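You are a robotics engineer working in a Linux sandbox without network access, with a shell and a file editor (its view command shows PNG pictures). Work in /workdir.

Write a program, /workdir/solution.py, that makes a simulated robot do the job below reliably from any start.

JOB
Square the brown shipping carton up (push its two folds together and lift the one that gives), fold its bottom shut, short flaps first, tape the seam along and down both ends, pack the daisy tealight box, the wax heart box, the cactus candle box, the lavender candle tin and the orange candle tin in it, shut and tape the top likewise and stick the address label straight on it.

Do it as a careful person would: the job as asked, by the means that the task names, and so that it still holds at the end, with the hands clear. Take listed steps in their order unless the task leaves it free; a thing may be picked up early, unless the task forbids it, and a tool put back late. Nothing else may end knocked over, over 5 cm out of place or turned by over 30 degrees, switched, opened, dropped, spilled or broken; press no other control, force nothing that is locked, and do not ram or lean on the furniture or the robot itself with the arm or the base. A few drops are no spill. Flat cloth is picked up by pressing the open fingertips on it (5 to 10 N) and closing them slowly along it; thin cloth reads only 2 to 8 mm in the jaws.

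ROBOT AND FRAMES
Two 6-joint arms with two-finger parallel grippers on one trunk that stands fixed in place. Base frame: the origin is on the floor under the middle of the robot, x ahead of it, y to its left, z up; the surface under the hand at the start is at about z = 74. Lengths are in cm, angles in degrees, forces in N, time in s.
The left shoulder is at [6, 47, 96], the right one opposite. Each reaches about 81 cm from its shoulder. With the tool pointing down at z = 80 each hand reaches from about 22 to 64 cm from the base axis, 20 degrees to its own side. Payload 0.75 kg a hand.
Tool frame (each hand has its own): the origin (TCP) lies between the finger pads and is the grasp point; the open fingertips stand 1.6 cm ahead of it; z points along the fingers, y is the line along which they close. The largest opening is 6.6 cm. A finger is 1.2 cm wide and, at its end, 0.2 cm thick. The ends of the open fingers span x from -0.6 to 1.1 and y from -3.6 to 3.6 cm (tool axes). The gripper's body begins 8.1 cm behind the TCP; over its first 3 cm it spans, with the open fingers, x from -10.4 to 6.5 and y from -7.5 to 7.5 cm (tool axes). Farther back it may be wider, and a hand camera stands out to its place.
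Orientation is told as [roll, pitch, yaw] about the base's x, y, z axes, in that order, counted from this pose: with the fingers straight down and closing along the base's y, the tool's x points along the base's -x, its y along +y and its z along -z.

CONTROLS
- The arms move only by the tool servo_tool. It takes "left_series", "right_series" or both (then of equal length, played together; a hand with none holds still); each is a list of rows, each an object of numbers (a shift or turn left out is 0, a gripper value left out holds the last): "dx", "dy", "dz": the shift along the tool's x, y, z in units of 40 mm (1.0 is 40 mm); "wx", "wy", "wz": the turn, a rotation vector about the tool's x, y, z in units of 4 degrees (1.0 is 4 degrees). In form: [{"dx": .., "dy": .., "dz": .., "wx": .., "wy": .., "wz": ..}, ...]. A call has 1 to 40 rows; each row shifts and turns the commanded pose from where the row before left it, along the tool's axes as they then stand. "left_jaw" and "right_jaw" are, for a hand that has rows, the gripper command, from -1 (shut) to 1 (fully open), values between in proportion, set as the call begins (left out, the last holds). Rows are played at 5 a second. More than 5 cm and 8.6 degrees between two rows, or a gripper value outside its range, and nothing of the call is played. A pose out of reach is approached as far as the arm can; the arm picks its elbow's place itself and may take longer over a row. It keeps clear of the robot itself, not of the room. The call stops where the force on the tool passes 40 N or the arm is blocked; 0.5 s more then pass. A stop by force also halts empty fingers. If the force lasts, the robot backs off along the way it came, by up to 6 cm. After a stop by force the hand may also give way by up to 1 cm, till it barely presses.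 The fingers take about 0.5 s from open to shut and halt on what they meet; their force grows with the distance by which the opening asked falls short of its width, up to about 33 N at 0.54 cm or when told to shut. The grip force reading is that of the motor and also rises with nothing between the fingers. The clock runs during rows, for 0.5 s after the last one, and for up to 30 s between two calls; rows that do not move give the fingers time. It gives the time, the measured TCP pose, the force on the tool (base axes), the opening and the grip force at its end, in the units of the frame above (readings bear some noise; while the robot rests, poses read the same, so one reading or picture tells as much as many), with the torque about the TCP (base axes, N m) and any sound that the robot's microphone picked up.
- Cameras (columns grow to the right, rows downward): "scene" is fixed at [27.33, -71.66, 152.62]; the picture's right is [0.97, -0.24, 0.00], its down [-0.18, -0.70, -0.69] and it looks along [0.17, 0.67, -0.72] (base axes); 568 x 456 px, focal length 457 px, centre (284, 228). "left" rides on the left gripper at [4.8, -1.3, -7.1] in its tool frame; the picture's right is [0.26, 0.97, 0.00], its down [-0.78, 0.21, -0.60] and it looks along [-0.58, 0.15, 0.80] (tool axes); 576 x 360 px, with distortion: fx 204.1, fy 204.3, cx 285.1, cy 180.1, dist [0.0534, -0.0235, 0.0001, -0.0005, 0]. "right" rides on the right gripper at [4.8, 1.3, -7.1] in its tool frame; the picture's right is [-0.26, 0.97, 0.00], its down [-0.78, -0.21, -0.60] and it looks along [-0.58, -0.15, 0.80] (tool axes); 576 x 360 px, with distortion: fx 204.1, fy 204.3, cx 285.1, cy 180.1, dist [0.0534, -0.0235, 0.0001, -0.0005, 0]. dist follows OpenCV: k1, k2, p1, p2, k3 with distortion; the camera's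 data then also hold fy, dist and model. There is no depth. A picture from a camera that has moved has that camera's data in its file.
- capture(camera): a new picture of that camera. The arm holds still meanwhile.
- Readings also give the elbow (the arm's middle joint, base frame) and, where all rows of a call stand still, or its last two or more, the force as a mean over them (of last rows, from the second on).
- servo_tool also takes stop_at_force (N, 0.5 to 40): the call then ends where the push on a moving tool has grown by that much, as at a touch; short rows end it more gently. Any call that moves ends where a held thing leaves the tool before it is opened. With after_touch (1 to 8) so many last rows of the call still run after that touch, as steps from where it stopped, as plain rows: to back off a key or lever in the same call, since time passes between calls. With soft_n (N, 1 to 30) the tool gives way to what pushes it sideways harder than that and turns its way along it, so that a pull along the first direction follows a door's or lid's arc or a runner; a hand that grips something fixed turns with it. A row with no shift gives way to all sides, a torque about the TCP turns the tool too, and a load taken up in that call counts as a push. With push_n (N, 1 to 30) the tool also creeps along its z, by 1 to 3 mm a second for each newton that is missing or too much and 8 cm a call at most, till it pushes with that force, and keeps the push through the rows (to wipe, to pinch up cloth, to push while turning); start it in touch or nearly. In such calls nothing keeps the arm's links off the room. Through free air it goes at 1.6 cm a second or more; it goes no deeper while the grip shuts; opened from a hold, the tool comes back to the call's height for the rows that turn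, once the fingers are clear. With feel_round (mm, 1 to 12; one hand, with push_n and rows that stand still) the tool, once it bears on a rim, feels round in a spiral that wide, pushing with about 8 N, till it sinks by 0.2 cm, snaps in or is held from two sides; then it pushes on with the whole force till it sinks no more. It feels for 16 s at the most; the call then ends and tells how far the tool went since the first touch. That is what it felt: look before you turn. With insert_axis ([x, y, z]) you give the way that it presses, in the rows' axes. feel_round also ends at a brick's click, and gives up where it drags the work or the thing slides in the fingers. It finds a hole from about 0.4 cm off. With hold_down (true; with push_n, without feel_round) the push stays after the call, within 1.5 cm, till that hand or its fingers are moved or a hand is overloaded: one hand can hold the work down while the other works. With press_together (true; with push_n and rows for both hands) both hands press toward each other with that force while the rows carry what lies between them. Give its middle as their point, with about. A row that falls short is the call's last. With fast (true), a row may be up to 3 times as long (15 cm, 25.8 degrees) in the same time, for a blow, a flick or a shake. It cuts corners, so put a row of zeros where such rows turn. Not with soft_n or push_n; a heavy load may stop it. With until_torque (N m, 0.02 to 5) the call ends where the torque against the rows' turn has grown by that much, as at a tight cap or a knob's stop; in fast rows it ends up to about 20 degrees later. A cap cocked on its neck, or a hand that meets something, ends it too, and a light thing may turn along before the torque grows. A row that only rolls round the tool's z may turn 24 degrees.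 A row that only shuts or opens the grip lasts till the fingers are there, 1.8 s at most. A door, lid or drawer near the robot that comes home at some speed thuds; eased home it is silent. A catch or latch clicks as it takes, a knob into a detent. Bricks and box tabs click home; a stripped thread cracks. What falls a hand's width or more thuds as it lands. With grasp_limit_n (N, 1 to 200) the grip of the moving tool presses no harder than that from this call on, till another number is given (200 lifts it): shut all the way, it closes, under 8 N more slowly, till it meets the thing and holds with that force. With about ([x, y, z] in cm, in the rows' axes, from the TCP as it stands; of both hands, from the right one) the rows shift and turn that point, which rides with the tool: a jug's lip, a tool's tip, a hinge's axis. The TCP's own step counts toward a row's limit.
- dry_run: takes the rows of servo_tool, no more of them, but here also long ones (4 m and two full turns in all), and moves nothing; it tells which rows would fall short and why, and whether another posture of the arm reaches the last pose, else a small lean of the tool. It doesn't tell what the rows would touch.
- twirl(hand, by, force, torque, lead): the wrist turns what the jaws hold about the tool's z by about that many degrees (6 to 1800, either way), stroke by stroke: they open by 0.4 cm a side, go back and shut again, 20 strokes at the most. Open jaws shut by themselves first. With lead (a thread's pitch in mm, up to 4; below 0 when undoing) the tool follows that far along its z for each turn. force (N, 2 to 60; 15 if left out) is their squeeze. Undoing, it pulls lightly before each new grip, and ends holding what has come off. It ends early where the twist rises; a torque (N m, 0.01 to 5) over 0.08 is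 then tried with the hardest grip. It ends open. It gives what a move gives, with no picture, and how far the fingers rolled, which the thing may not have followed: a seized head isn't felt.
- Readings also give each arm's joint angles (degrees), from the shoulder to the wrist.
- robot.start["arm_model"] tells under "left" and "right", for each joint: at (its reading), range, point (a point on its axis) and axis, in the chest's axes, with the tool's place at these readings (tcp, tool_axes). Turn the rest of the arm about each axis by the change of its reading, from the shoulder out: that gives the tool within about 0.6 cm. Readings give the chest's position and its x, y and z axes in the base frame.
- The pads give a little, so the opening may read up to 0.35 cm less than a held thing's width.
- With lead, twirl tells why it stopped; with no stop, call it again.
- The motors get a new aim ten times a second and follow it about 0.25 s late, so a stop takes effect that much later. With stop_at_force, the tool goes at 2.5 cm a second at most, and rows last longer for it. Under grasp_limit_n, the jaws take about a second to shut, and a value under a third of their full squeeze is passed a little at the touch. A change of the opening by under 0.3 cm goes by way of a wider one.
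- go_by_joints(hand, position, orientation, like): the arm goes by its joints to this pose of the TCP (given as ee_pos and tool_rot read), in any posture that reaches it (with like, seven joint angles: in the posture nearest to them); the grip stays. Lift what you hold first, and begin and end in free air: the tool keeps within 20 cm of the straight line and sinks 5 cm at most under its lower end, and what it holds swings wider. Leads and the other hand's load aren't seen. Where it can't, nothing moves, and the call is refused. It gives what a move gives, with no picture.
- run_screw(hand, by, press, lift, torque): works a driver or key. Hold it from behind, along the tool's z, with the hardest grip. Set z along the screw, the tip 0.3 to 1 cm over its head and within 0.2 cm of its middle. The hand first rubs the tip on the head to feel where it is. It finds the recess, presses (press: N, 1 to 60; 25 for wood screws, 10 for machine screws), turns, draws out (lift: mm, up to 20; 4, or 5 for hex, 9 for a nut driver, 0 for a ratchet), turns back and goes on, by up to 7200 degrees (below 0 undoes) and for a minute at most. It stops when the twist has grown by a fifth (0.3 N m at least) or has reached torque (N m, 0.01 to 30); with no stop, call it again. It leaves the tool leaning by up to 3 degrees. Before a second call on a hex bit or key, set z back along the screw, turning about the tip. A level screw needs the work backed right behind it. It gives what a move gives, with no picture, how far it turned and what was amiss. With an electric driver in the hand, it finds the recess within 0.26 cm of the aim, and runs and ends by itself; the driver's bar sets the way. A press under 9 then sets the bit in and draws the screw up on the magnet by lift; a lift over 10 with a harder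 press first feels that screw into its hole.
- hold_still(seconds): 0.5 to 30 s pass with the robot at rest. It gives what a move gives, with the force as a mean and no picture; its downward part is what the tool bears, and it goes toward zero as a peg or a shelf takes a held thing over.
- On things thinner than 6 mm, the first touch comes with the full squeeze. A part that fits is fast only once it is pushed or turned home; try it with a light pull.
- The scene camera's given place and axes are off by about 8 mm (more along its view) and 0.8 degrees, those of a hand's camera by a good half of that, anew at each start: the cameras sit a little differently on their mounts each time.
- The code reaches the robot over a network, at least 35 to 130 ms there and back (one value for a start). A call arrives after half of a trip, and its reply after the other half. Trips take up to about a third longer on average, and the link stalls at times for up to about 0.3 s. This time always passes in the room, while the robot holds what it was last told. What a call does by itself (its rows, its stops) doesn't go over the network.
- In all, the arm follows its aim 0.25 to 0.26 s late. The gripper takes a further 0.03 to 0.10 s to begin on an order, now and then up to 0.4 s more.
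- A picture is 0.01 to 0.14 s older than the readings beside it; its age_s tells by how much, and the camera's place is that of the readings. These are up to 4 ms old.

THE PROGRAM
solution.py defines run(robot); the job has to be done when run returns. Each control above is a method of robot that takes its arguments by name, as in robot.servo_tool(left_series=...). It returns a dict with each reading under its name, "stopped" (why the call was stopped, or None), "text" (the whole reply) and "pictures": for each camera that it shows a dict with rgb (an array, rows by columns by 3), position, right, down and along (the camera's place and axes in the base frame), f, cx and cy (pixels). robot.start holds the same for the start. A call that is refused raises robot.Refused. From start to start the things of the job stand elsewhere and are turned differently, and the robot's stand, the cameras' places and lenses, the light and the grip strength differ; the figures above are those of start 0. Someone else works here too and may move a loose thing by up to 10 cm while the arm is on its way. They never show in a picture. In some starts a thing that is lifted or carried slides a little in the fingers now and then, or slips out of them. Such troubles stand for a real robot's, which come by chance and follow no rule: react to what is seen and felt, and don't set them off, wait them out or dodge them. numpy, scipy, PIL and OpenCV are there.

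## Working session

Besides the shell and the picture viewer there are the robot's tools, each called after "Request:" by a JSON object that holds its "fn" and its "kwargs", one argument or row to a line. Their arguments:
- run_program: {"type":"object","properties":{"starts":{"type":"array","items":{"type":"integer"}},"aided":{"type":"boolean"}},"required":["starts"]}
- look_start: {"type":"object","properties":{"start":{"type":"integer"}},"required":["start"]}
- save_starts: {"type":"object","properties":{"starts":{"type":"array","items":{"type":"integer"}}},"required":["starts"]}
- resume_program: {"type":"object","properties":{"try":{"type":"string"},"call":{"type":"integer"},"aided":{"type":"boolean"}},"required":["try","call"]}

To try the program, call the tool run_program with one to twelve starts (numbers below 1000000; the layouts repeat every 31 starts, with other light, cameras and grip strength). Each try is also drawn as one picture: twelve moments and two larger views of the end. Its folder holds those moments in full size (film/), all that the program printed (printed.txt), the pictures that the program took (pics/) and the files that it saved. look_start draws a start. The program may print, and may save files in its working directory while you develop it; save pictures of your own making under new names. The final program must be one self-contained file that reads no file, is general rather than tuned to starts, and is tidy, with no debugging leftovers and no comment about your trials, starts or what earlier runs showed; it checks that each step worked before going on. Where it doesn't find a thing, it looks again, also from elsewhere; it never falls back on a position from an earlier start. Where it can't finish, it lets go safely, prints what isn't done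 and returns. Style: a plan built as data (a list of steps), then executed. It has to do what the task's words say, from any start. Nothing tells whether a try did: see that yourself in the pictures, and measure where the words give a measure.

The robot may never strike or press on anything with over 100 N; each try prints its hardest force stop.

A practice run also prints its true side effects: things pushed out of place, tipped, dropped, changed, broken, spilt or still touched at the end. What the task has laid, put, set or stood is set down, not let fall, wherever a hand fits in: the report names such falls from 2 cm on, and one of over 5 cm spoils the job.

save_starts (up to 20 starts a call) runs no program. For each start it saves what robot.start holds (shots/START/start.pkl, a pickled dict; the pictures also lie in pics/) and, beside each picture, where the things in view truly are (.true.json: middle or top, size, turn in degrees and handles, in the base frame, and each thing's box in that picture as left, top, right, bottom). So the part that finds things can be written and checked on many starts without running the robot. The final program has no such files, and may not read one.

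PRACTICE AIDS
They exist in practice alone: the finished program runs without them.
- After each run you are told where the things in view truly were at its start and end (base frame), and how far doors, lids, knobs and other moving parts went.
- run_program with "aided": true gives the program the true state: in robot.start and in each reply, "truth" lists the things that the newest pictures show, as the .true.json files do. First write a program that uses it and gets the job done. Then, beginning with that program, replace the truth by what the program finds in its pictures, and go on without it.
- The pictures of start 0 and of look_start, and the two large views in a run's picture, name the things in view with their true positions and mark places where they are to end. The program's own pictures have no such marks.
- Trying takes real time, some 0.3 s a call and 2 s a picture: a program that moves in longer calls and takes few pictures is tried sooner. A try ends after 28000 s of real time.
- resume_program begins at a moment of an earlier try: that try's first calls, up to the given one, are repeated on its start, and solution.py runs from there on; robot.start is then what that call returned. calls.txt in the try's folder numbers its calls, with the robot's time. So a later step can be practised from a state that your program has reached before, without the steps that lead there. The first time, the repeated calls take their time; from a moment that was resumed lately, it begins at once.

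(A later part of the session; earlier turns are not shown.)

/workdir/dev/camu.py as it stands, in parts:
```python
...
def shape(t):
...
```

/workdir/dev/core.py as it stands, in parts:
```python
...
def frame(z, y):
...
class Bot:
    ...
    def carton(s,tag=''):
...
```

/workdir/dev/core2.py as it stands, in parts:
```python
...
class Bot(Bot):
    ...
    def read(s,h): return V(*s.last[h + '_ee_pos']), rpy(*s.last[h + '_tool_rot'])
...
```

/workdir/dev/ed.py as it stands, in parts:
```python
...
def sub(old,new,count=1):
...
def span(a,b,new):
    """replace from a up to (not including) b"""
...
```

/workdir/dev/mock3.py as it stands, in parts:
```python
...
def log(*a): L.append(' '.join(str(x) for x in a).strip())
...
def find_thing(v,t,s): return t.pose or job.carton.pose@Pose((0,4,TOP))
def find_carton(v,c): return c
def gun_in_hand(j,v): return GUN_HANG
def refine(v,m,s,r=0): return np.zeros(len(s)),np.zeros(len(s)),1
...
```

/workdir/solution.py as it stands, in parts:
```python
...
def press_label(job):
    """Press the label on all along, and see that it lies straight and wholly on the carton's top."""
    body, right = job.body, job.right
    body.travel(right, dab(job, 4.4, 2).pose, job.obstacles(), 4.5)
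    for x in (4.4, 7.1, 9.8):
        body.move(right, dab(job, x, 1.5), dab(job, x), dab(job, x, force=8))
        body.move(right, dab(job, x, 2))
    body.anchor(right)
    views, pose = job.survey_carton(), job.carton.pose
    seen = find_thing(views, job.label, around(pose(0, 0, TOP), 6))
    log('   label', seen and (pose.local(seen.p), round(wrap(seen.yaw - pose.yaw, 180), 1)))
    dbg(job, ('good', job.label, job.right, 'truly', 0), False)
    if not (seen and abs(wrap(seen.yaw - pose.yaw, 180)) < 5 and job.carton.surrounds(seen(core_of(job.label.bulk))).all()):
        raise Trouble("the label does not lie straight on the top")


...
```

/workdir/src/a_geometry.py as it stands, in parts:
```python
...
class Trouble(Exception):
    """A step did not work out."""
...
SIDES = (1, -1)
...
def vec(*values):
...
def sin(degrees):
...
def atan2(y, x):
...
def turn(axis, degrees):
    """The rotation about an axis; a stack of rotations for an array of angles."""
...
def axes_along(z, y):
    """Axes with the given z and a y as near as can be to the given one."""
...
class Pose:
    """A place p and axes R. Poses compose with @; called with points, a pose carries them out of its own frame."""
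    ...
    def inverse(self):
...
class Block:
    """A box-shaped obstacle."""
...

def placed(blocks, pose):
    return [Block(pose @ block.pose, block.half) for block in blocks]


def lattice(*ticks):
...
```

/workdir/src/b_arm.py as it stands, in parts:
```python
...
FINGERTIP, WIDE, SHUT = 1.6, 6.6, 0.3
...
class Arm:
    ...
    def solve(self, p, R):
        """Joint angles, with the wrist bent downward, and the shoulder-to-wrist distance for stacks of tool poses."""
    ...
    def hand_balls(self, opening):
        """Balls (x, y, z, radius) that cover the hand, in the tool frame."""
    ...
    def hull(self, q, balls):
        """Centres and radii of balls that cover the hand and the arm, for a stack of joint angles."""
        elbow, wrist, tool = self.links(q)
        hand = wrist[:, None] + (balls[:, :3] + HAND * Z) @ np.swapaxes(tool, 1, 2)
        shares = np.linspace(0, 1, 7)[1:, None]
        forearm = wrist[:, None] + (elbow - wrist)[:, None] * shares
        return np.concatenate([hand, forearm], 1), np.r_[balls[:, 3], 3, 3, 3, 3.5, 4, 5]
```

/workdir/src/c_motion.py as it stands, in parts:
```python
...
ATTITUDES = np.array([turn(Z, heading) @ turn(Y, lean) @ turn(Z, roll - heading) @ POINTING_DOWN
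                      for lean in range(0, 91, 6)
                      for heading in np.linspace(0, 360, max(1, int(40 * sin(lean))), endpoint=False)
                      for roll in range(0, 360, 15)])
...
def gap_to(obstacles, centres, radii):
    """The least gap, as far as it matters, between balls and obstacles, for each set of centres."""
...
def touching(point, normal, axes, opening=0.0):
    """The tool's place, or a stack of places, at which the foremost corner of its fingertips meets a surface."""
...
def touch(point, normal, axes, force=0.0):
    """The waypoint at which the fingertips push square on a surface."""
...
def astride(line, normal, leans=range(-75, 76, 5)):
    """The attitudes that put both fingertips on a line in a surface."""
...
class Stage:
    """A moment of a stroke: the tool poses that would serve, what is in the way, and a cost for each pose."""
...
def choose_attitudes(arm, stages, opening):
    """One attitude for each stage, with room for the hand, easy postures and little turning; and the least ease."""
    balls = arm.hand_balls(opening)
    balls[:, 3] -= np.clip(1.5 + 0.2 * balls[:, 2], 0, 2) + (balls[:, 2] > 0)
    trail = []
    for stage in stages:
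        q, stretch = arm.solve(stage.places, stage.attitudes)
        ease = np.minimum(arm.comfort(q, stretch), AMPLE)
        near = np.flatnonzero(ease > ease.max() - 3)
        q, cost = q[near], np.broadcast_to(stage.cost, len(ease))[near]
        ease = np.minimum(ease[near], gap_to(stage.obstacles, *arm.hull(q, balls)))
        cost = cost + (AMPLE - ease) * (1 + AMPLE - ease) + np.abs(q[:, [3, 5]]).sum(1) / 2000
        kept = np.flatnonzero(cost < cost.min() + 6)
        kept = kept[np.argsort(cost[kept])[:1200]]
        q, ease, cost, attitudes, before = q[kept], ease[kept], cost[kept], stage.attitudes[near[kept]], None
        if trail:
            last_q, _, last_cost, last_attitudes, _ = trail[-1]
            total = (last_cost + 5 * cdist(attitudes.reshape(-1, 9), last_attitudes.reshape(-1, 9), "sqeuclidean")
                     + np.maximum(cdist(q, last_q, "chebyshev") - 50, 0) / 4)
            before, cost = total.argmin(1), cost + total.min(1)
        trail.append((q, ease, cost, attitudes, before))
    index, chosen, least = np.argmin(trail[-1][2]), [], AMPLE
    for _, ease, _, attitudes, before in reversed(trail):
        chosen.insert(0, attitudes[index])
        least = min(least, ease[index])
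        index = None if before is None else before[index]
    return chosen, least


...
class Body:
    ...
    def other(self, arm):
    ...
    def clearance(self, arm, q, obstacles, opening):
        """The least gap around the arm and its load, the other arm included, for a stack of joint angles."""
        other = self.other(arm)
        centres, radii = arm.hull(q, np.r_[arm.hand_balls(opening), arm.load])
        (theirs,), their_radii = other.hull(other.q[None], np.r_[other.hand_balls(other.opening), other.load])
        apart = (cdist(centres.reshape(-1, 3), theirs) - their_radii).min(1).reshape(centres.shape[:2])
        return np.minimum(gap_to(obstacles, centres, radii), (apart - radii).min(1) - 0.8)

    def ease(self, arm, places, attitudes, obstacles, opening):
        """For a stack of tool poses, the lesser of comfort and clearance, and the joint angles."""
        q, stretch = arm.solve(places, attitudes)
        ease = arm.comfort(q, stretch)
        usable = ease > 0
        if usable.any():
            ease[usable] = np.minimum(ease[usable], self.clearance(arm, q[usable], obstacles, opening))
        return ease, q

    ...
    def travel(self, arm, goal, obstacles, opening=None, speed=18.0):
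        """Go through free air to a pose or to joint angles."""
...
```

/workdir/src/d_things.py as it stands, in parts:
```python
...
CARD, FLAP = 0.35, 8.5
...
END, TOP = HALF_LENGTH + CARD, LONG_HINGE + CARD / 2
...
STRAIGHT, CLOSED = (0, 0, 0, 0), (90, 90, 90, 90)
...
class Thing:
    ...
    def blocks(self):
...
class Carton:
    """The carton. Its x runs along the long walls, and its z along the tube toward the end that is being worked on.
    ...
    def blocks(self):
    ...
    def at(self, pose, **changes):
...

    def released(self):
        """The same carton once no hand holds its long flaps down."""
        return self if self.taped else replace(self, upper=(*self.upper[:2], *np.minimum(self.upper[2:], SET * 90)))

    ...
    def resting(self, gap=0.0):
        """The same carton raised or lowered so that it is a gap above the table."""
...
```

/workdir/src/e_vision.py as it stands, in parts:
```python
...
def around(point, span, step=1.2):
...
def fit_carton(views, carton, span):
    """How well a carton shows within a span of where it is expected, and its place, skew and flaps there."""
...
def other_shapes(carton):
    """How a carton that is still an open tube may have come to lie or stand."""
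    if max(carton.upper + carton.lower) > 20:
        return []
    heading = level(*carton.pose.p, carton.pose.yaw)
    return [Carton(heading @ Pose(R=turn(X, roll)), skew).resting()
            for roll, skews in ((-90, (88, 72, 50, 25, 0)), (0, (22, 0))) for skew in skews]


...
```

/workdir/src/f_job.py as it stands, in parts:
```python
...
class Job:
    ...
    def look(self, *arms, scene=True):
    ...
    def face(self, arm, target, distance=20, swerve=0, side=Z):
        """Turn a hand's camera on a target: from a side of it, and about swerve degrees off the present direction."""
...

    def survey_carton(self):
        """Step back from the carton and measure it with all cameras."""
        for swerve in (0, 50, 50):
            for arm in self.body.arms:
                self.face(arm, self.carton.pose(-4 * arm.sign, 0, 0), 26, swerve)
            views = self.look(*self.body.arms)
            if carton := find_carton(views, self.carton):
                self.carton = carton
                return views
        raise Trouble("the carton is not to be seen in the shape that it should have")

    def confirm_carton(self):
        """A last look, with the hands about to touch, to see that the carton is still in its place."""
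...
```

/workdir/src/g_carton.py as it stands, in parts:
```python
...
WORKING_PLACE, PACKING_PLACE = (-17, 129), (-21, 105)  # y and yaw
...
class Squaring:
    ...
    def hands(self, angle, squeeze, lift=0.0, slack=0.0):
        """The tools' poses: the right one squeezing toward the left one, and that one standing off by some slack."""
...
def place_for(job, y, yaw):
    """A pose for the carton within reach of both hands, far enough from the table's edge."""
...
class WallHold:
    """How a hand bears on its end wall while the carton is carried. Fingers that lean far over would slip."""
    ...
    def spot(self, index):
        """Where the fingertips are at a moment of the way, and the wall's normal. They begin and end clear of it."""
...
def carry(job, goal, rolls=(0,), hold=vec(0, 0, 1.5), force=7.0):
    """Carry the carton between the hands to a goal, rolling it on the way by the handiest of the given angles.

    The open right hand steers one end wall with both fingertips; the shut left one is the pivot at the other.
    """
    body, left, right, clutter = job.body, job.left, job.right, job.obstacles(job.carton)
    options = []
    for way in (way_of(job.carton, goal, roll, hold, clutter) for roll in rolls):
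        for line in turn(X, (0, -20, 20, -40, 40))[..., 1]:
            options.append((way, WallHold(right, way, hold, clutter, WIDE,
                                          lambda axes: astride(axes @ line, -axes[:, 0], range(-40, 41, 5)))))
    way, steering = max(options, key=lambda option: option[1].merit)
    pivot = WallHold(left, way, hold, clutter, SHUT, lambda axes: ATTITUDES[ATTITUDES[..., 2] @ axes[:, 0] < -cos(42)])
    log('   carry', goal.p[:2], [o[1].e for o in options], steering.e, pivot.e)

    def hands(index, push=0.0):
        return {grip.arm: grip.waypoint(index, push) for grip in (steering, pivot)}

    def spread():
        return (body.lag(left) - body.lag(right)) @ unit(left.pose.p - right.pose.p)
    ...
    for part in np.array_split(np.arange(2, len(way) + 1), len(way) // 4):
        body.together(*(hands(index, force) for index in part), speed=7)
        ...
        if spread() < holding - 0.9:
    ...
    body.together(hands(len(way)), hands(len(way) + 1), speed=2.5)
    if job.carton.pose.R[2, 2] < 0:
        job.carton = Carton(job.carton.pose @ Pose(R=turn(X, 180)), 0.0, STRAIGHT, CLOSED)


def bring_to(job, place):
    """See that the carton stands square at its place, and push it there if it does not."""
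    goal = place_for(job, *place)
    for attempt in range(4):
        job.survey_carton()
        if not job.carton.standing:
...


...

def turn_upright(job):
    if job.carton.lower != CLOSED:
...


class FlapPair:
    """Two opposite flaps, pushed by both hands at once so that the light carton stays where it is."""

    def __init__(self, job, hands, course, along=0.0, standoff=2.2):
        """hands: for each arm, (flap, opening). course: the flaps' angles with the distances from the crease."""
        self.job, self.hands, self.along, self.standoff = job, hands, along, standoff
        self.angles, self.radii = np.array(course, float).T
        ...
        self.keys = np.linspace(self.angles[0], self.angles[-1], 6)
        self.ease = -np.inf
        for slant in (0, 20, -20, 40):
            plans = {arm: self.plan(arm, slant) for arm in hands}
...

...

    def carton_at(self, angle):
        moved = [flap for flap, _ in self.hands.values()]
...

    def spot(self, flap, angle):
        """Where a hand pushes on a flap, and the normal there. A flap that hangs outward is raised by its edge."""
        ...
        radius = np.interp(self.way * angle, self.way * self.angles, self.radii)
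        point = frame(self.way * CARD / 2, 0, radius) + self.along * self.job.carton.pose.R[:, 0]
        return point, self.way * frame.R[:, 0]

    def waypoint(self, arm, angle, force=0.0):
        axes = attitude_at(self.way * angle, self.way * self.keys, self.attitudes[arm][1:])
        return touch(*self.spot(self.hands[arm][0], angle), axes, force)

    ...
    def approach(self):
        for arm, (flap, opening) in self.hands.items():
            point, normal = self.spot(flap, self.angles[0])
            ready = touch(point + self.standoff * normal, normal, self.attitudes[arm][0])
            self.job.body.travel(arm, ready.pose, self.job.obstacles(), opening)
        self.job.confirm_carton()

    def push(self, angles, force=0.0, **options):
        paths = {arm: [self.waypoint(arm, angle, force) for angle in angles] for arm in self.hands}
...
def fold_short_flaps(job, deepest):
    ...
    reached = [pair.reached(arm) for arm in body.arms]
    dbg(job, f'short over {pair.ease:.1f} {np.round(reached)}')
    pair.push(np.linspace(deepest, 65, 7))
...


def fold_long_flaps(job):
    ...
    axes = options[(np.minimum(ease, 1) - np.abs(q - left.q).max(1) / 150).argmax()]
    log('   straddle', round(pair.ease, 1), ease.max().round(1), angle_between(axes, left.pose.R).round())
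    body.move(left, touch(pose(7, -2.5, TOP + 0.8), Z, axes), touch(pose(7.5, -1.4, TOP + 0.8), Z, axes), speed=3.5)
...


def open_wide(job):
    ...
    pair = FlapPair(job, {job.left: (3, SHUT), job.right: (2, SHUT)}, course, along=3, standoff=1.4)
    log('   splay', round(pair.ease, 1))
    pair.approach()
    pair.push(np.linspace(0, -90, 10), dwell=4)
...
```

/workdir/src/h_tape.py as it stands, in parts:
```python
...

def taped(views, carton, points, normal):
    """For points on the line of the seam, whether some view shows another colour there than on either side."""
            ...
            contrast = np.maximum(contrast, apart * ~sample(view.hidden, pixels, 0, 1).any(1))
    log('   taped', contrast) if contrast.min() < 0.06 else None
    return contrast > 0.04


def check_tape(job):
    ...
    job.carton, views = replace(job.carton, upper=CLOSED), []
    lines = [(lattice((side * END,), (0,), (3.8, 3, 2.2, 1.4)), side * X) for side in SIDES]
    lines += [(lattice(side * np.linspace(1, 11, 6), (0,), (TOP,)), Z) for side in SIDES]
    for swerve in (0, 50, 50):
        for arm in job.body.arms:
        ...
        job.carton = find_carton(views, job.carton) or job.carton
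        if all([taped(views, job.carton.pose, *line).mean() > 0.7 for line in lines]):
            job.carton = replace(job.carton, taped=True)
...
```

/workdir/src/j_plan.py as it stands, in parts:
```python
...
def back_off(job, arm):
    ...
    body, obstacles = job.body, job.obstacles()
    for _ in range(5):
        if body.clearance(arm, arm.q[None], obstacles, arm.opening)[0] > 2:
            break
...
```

```bash
cd /workdir; cat dev/ed.py; cat > tmp/e.py <<'E'
exec(open('/workdir/dev/ed.py').read())
sub('''def placed(blocks, pose):''','''class Balls:
    """An obstacle made of balls, such as an arm."""

    def __init__(self, centres, radii):
        self.centres, self.radii = centres.reshape(-1, 3), radii
        self.pose, self.half = Pose(self.centres.mean(0)), np.ptp(self.centres, axis=0)

    def distance(self, points):
        return (cdist(points.reshape(-1, 3), self.centres) - self.radii).min(1).reshape(points.shape[:-1])


def placed(blocks, pose):''')
sub('''        return np.concatenate([hand, forearm], 1), np.r_[balls[:, 3], 3, 3, 3, 3.5, 4, 5]
''','''        return np.concatenate([hand, forearm], 1), np.r_[balls[:, 3], 3, 3, 3, 3.5, 4, 5]

    def obstacle(self, q, opening):
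        """The arm with its load, as the other arm has to keep clear of it."""
        centres, radii = self.hull(q[None], np.r_[self.hand_balls(opening), self.load])
        return Balls(centres, radii + 0.8)
''')
span('''        centres, radii = arm.hull(q, np.r_[arm.hand_balls(opening), arm.load])
        (theirs,)''','''
    def ease(self''','''        return gap_to([*obstacles, other.obstacle(other.q, other.opening)],
                      *arm.hull(q, np.r_[arm.hand_balls(opening), arm.load]))
''')
span('''        self.ease = -np.inf
        for slant in''','''    def carton_at(self''','''        self.moments = [(self.keys[0], standoff), *((key, 0) for key in self.keys)]
        self.poses, self.ease = {}, []
        for arm in (job.left, job.right, job.left):
            self.poses[arm] = self.plan(arm, job.body.other(arm))
        log('   flaps', np.round(self.ease, 1), *([round(np.degrees(np.arcsin(p.R[:, 2] @ job.carton.pose.R[:, 0]))) for p in P[::2]] for P in self.poses.values()))

    def plan(self, arm, other):
        """A hand's poses, first clear of its flap and then on it.

        Until the other hand's are known, it keeps to its own half. Hands that lean opposite ways would spin the carton.
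        """
        job, (flap, opening) = self.job, self.hands[arm]
        wall = job.carton.wall(flap).R
        options = ATTITUDES if opening == SHUT else astride(wall[:, 1], Z, range(-90, 91, 5))
        stages = []
        for index, (angle, gap) in enumerate(self.moments):
            point, normal = self.spot(flap, angle, gap)
            cost = 40 * np.maximum(options[..., 2] @ normal + sin(24 if self.way > 0 else 8), 0)
            rival = Block(Pose(job.carton.pose(self.along, 0, 30), wall), (0, 22, 22))
            if other in self.poses:
                theirs = self.poses[other][index]
                rival = other.obstacle(other.solve(theirs.p, theirs.R)[0], self.hands[other][1])
                cost += 4 * (self.way < 0) * ((options[..., 2] - theirs.R[:, 2]) @ wall[:, 1]) ** 2
            obstacles = [rival, *job.obstacles(job.carton), *self.carton_at(angle).blocks()]
            stages.append(Stage(touching(point, normal, options), options, obstacles, cost))
        attitudes, ease = choose_attitudes(arm, stages, opening)
        self.ease.append(ease)
        return [touch(*self.spot(flap, *moment), axes).pose for moment, axes in zip(self.moments, attitudes)]

''')
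sub("self.job, self.hands, self.along, self.standoff = job, hands, along, standoff","self.job, self.hands, self.along = job, hands, along")
sub("def spot(self, flap, angle):","def spot(self, flap, angle, gap=0.0):")
sub("point = frame(self.way * CARD / 2, 0, radius)","point = frame(self.way * (CARD / 2 + gap), 0, radius)")
sub("self.way * self.keys, self.attitudes[arm][1:])","self.way * self.keys, [pose.R for pose in self.poses[arm][1:]])")
span('''        for arm, (flap, opening) in self.hands.items():
            point, normal = self.spot(flap, self.angles[0])''','''        self.job.confirm_carton()

    def push''','''        for arm, (_, opening) in self.hands.items():
            self.job.body.travel(arm, self.poses[arm][0], self.job.obstacles(), opening)
''')
sub("{pair.ease:.1f} ","")
sub("round(pair.ease, 1), ease.max()","ease.max()")
sub("    log('   splay', round(pair.ease, 1))\n","")
span('''        for line in turn(X, (0, -20, 20, -40, 40))''','''    way, steering = max''','''        for line in turn(X, (0, -20, 20, 180, 160, 200))[..., 1]:
            leaning = turn(line, np.arange(-40, 41, 5)) @ axes_along(X, line)
            options.append((way, WallHold(right, way, hold, clutter, WIDE, lambda axes: axes @ leaning)))
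''')
sub('''    if job.carton.pose.R[2, 2] < 0:
        job.carton = Carton(job.carton.pose @ Pose(R=turn(X, 180)), 0.0, STRAIGHT, CLOSED)
''','')
span('def turn_upright(job):','''

class FlapPair''','''def see_which_way_up(job):
    """With its bottom shut, the carton has much the same outline on any side; the tape's ends tell how it lies."""
    for swerve in (0, 40, 40):
        views = job.survey_carton(swerve, outward=1.2)
        shapes = [fit_carton(views, job.carton.rolled(angle), 0)[1] for angle in (0, 90, 180, 270)]
        shown = [max(taped(views, shape.pose, *line).mean() for line in TAPE_ENDS) for shape in shapes]
        log('   way up', shown)
        if np.diff(sorted(shown))[-1] >= 0.5:
            job.carton = shapes[np.argmax(shown)]
            return
    raise Trouble("the ends of the bottom's tape are not to be seen")


def turn_upright(job):
    for attempt in range(4):
        if job.carton.lower == CLOSED:
            return bring_to(job, WORKING_PLACE)
        see_which_way_up(job)
        pose = job.carton.pose
        if roll := 90 * round(atan2(pose.R[2, 1], -pose.R[2, 2]) / 90):
            carry(job, place_for(job, *PACKING_PLACE), (roll,) if roll % 180 else (-180, 180), vec(0, 0, -1.5), 9.0)
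        else:
            job.carton = Carton(pose @ Pose(R=turn(X, 180)), 0.0, STRAIGHT, CLOSED)
    raise Trouble("the carton does not turn with the hands")
''')
sub("for attempt in range(4):\n        if job.carton.lower == CLOSED","for _ in range(5):\n        if job.carton.lower == CLOSED")
span('''    def survey_carton(self):''','''            views = self.look(*self.body.arms)
            if carton :=''','''    def survey_carton(self, swerve=0, outward=0.0):
        """Step back from the carton and measure it with all cameras: from above, or from farther out toward its ends."""
        for change in (swerve, 50, 50):
            for arm in self.body.arms:
                pose = self.carton.pose
                self.face(arm, pose(-4 * arm.sign, 0, 0), 26, change, Z - outward * arm.sign * pose.R[:, 0])
''')
sub('''    def released(self):''','''    def rolled(self, angle):
        """The carton, with only its upper end shut, lying in the same place on another side."""
        middle = Pose((0, 0, -FLAP / 2))
        return self.at(self.pose @ middle @ Pose(R=turn(X, angle)) @ middle.inverse()).resting()

    def released(self):''')
sub('''    """How a carton that is still an open tube may have come to lie or stand."""
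    if max(carton.upper + carton.lower) > 20:
        return []
''','''    """How else the empty carton may have come to lie or stand."""
    if max(carton.upper + carton.lower) > 20:
        return [carton.rolled(90)] if carton.taped and carton.lower == STRAIGHT else []
''')
sub('''    lines = [(lattice((side * END,), (0,), (3.8, 3, 2.2, 1.4)), side * X) for side in SIDES]
    lines += [(lattice(side * np.linspace(1, 11, 6), (0,), (TOP,)), Z) for side in SIDES]
''','')
sub("> 0.7 for line in lines])","> 0.7 for line in TAPE_ENDS + TAPE_SEAM])")
sub('''def taped(views''','''TAPE_ENDS = [(lattice((side * END,), (0,), (3.8, 3, 2.2, 1.4)), side * X) for side in SIDES]  # points and normal
TAPE_SEAM = [(lattice(side * np.linspace(1, 11, 6), (0,), (TOP,)), Z) for side in SIDES]


def taped(views''')
sub("    log('   taped', contrast) if contrast.min() < 0.06 else None\n","    log('   taped', contrast) if contrast.min() < 0.06 < contrast.max() * 2 else None\n")
sub("find_thing(views, job.label, around(pose(0, 0, TOP), 6))","find_thing(views, replace(job.label, yaws=pose.yaw + np.arange(-18, 19, 6)), around(pose(0, 0, TOP), 6))")
E
python3 tmp/e.py; sed -n '/^def turn/,/^def from_rot/p;/^def axes_along/,/^$/p' src/a_geometry.py
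cat >> dev/mock3.py <<'E'
E
sed -i 's/^def gun_in_hand(j,v)/def see_which_way_up(j): j.survey_carton(0,1.2)\ndef gun_in_hand(j,v)/' dev/mock3.py
dev/b; (python3 dev/mock3.py 5 20 7 14 | grep -v "^\(8\|9\|13\|14\|15\|16\|17\) " > tmp/m1.txt &  python3 dev/mock3.py 5 20 10 15 | grep -v "^\(8\|9\|13\|14\|15\|16\|17\) " > tmp/m2.txt; wait); cat tmp/m1.txt tmp/m2.txt | cut -c1-420
```

```text
import glob
def sub(old,new,count=1):
    hits=[f for f in sorted(glob.glob('/workdir/src/*.py'))+['/workdir/dev/harness.py'] if old in open(f).read()]
    assert len(hits)==1,(hits,old[:60]); s=open(hits[0]).read(); assert count is None or s.count(old)==count,(s.count(old),old[:60])
    open(hits[0],'w').write(s.replace(old,new))
def span(a,b,new):
    """replace from a up to (not including) b"""
    hits=[f for f in sorted(glob.glob('/workdir/src/*.py'))+['/workdir/dev/harness.py'] if a in open(f).read()]
    assert len(hits)==1,(hits,a[:60]); s=open(hits[0]).read(); assert s.count(a)==1,a; i=s.index(a); j=s.index(b,i+len(a)) if b else len(s)
    open(hits[0],'w').write(s[:i]+new+s[j:])
def turn(axis, degrees):
    """The rotation about an axis; a stack of rotations for an array of angles."""
    x, y, z = axis / np.sqrt(axis @ axis)
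    skew = np.array([[0, -z, y], [z, 0, -x], [-y, x, 0]])
    angle = np.asarray(degrees, float)[..., None, None]
    return np.eye(3) + sin(angle) * skew + (1 - cos(angle)) * (skew @ skew)


def from_rotvec(degrees):
def axes_along(z, y):
    """Axes with the given z and a y as near as can be to the given one."""
    z = unit(z)
    y = unit(y - z * (z @ y))
    return np.c_[np.cross(y, z), y, z]

## 7 edge 23.75 carton [ 47. -20.] 100
5 carry [ 40 -17] [(-1.1, 30), (-1.7, 35), (-0.5, 30), (1.0, 25), (1.5, 20), (0.1, 25)] (1.5, 20) (1.5, 37) 
6 flaps [-0.1 0.8 -0.1] [-35, -35, -35, -15] [25, 20, 10, 5] 
7 flaps [1.5 1.5 1.5] [-39, -39, -39, -39] [0, 0, 0, 0]; straddle 0.4 121.0 
11 carry [ 40 -21] [(-1.6, 40), (-1.1, 40), (-1.8, 40), (-0.1, 35), (-0.6, 30), (-0.1, 35), (-0.6, 40), (-1.0, 40), (-1.0, 40), (-1.2, 35), (-1.3, 30), (-0.9, 35)] (-0.1, 35) (1.5, 37); carry [ 40 -17] [(0.6, 35), (-0.6, 35), (0.7, 35), (-0.6, 40), (-1.0, 40), (-1.0, 40)] (0.7, 35) (1.2, 37) 
12 flaps [-0.5 0.5 0.5] [-35, -35, -34, -34] [-18, -36, -35, -35]; carry [ 40 -21] [(0.6, 35), (-0.6, 35), (0.7, 35), (-0.6, 40), (-1.0, 40), (-1.0, 40)] (0.7, 35) (1.2, 37) 
18 carry [ 40 -17] [(0.6, 35), (-0.6, 35), (0.7, 35), (-0.6, 40), (-1.0, 40), (-1.0, 40)] (0.7, 35) (1.2, 37) 
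19 flaps [0.6 1.5 0.6] [-30, -30, -30, -15] [25, 20, 15, 15] 
20 flaps [1.4 1.1 1.5] [-39, -39, -39, -39] [0, 0, 0, 0]; straddle 0.4 121.0 
done t 922.5 calls 313
## 14 edge 29.5 carton [ 50. -22.] 90
5 carry [ 40 -17] [(-1.2, 30), (-1.1, 35), (-1.5, 30), (0.8, 25), (1.2, 15), (0.1, 25)] (1.2, 15) (1.1, 37) 
6 flaps [-0.1 0.8 -0.1] [-35, -35, -35, -15] [25, 20, 10, 5] 
7 flaps [1.5 1.5 1.5] [-39, -39, -39, -39] [0, 0, 0, 0]; straddle 0.4 121.0 
11 carry [ 40 -21] [(-1.6, 40), (-1.1, 30), (-1.8, 30), (1.4, 20), (-0.7, 25), (0.4, 25), (-0.5, 40), (-0.5, 35), (-0.4, 25), (-1.2, 30), (-1.3, 30), (-0.9, 25)] (1.4, 20) (1.5, 37); carry [ 40 -17] [(0.6, 35), (-0.7, 30), (0.7, 35), (-0.5, 30), (-0.5, 30), (-0.4, 35)] (0.7, 35) (1.2, 37) 
12 flaps [-0.5 0.5 0.5] [-35, -35, -34, -34] [-18, -36, -35, -35]; carry [ 40 -21] [(0.6, 35), (-0.7, 30), (0.7, 35), (-0.5, 30), (-0.5, 30), (-0.4, 35)] (0.7, 35) (1.2, 37) 
18 carry [ 40 -17] [(0.6, 35), (-0.7, 30), (0.7, 35), (-0.5, 30), (-0.5, 30), (-0.4, 35)] (0.7, 35) (1.2, 37) 
19 flaps [0.6 1.5 0.6] [-30, -30, -30, -15] [25, 20, 15, 15] 
20 flaps [1.4 1.1 1.5] [-39, -39, -39, -39] [0, 0, 0, 0]; straddle 0.4 121.0 
done t 920.1 calls 313
## 10 edge 27.75 carton [ 50. -12.] 90
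5 carry [ 40 -17] [(-1.1, 30), (-1.0, 35), (-1.8, 25), (1.1, 25), (1.5, 25), (0.1, 25)] (1.1, 25) (1.3, 37) 
6 flaps [-0.1 0.8 -0.1] [-35, -35, -35, -15] [25, 20, 10, 5] 
7 flaps [1.5 1.5 1.5] [-39, -39, -39, -39] [0, 0, 0, 0]; straddle 0.4 121.0 
11 carry [ 40 -21] [(-1.6, 40), (-1.1, 40), (-1.8, 40), (0.6, 30), (-0.7, 30), (0.4, 30), (-0.6, 40), (-0.2, 40), (-1.2, 40), (-1.2, 30), (-1.3, 30), (-0.9, 30)] (0.6, 30) (1.4, 37); carry [ 40 -17] [(0.6, 35), (-0.7, 35), (0.7, 35), (-0.6, 40), (-1.0, 40), (-1.2, 40)] (0.7, 35) (1.2, 37) 
12 flaps [-0.5 0.5 0.5] [-35, -35, -34, -34] [-18, -36, -35, -35]; carry [ 40 -21] [(0.6, 35), (-0.7, 35), (0.7, 35), (-0.6, 40), (-1.0, 40), (-1.2, 40)] (0.7, 35) (1.2, 37) 
18 carry [ 40 -17] [(0.6, 35), (-0.7, 35), (0.7, 35), (-0.6, 40), (-1.0, 40), (-1.2, 40)] (0.7, 35) (1.2, 37) 
19 flaps [0.6 1.5 0.6] [-30, -30, -30, -15] [25, 20, 15, 15] 
20 flaps [1.4 1.1 1.5] [-39, -39, -39, -39] [0, 0, 0, 0]; straddle 0.4 121.0 
done t 890.5 calls 307
## 15 edge 24.75 carton [ 45. -17.] 90
5 carry [ 40 -17] [(-0.9, 30), (-1.4, 35), (-1.1, 30), (1.1, 20), (1.5, 20), (0.1, 25)] (1.5, 20) (1.1, 37) 
6 flaps [-0.1 0.8 -0.1] [-35, -35, -35, -15] [25, 20, 10, 5] 
7 flaps [1.5 1.5 1.5] [-39, -39, -39, -39] [0, 0, 0, 0]; straddle 0.4 121.0 
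11 carry [ 40 -21] [(-1.6, 40), (-1.1, 40), (-1.8, 40), (-0.1, 35), (-0.6, 30), (-0.1, 35), (-0.6, 40), (-1.0, 40), (-1.0, 40), (-1.2, 35), (-1.3, 30), (-0.9, 35)] (-0.1, 35) (1.4, 37); carry [ 40 -17] [(0.6, 35), (-0.6, 30), (0.7, 35), (-0.6, 40), (-1.0, 40), (-1.0, 40)] (0.7, 35) (1.2, 37) 
12 flaps [-0.5 0.5 0.5] [-35, -35, -34, -34] [-18, -36, -35, -35]; carry [ 40 -21] [(0.6, 35), (-0.6, 30), (0.7, 35), (-0.6, 40), (-1.0, 40), (-1.0, 40)] (0.7, 35) (1.2, 37) 
18 carry [ 40 -17] [(0.6, 35), (-0.6, 30), (0.7, 35), (-0.6, 40), (-1.0, 40), (-1.0, 40)] (0.7, 35) (1.2, 37) 
19 flaps [0.6 1.5 0.6] [-30, -30, -30, -15] [25, 20, 15, 15] 
20 flaps [1.4 1.1 1.5] [-39, -39, -39, -39] [0, 0, 0, 0]; straddle 0.4 121.0 
done t 892.5 calls 307
```

```bash
cd /workdir; cat > dev/x20.py <<'E'
def HOOK(job):
    global carry
    if os.getcwd().endswith('start45'):
        real=carry
        def carry(job,goal,rolls=(0,),*a,**k):
            if 180 not in rolls: return real(job,goal,rolls,*a,**k)
            real(job,goal,(-90,),*a,**k); job.carton=job.carton.rolled(-90); log('   INJECTED quarter roll')
E
dev/b TRIES=3 x20.py
```

```text
(no output)
```

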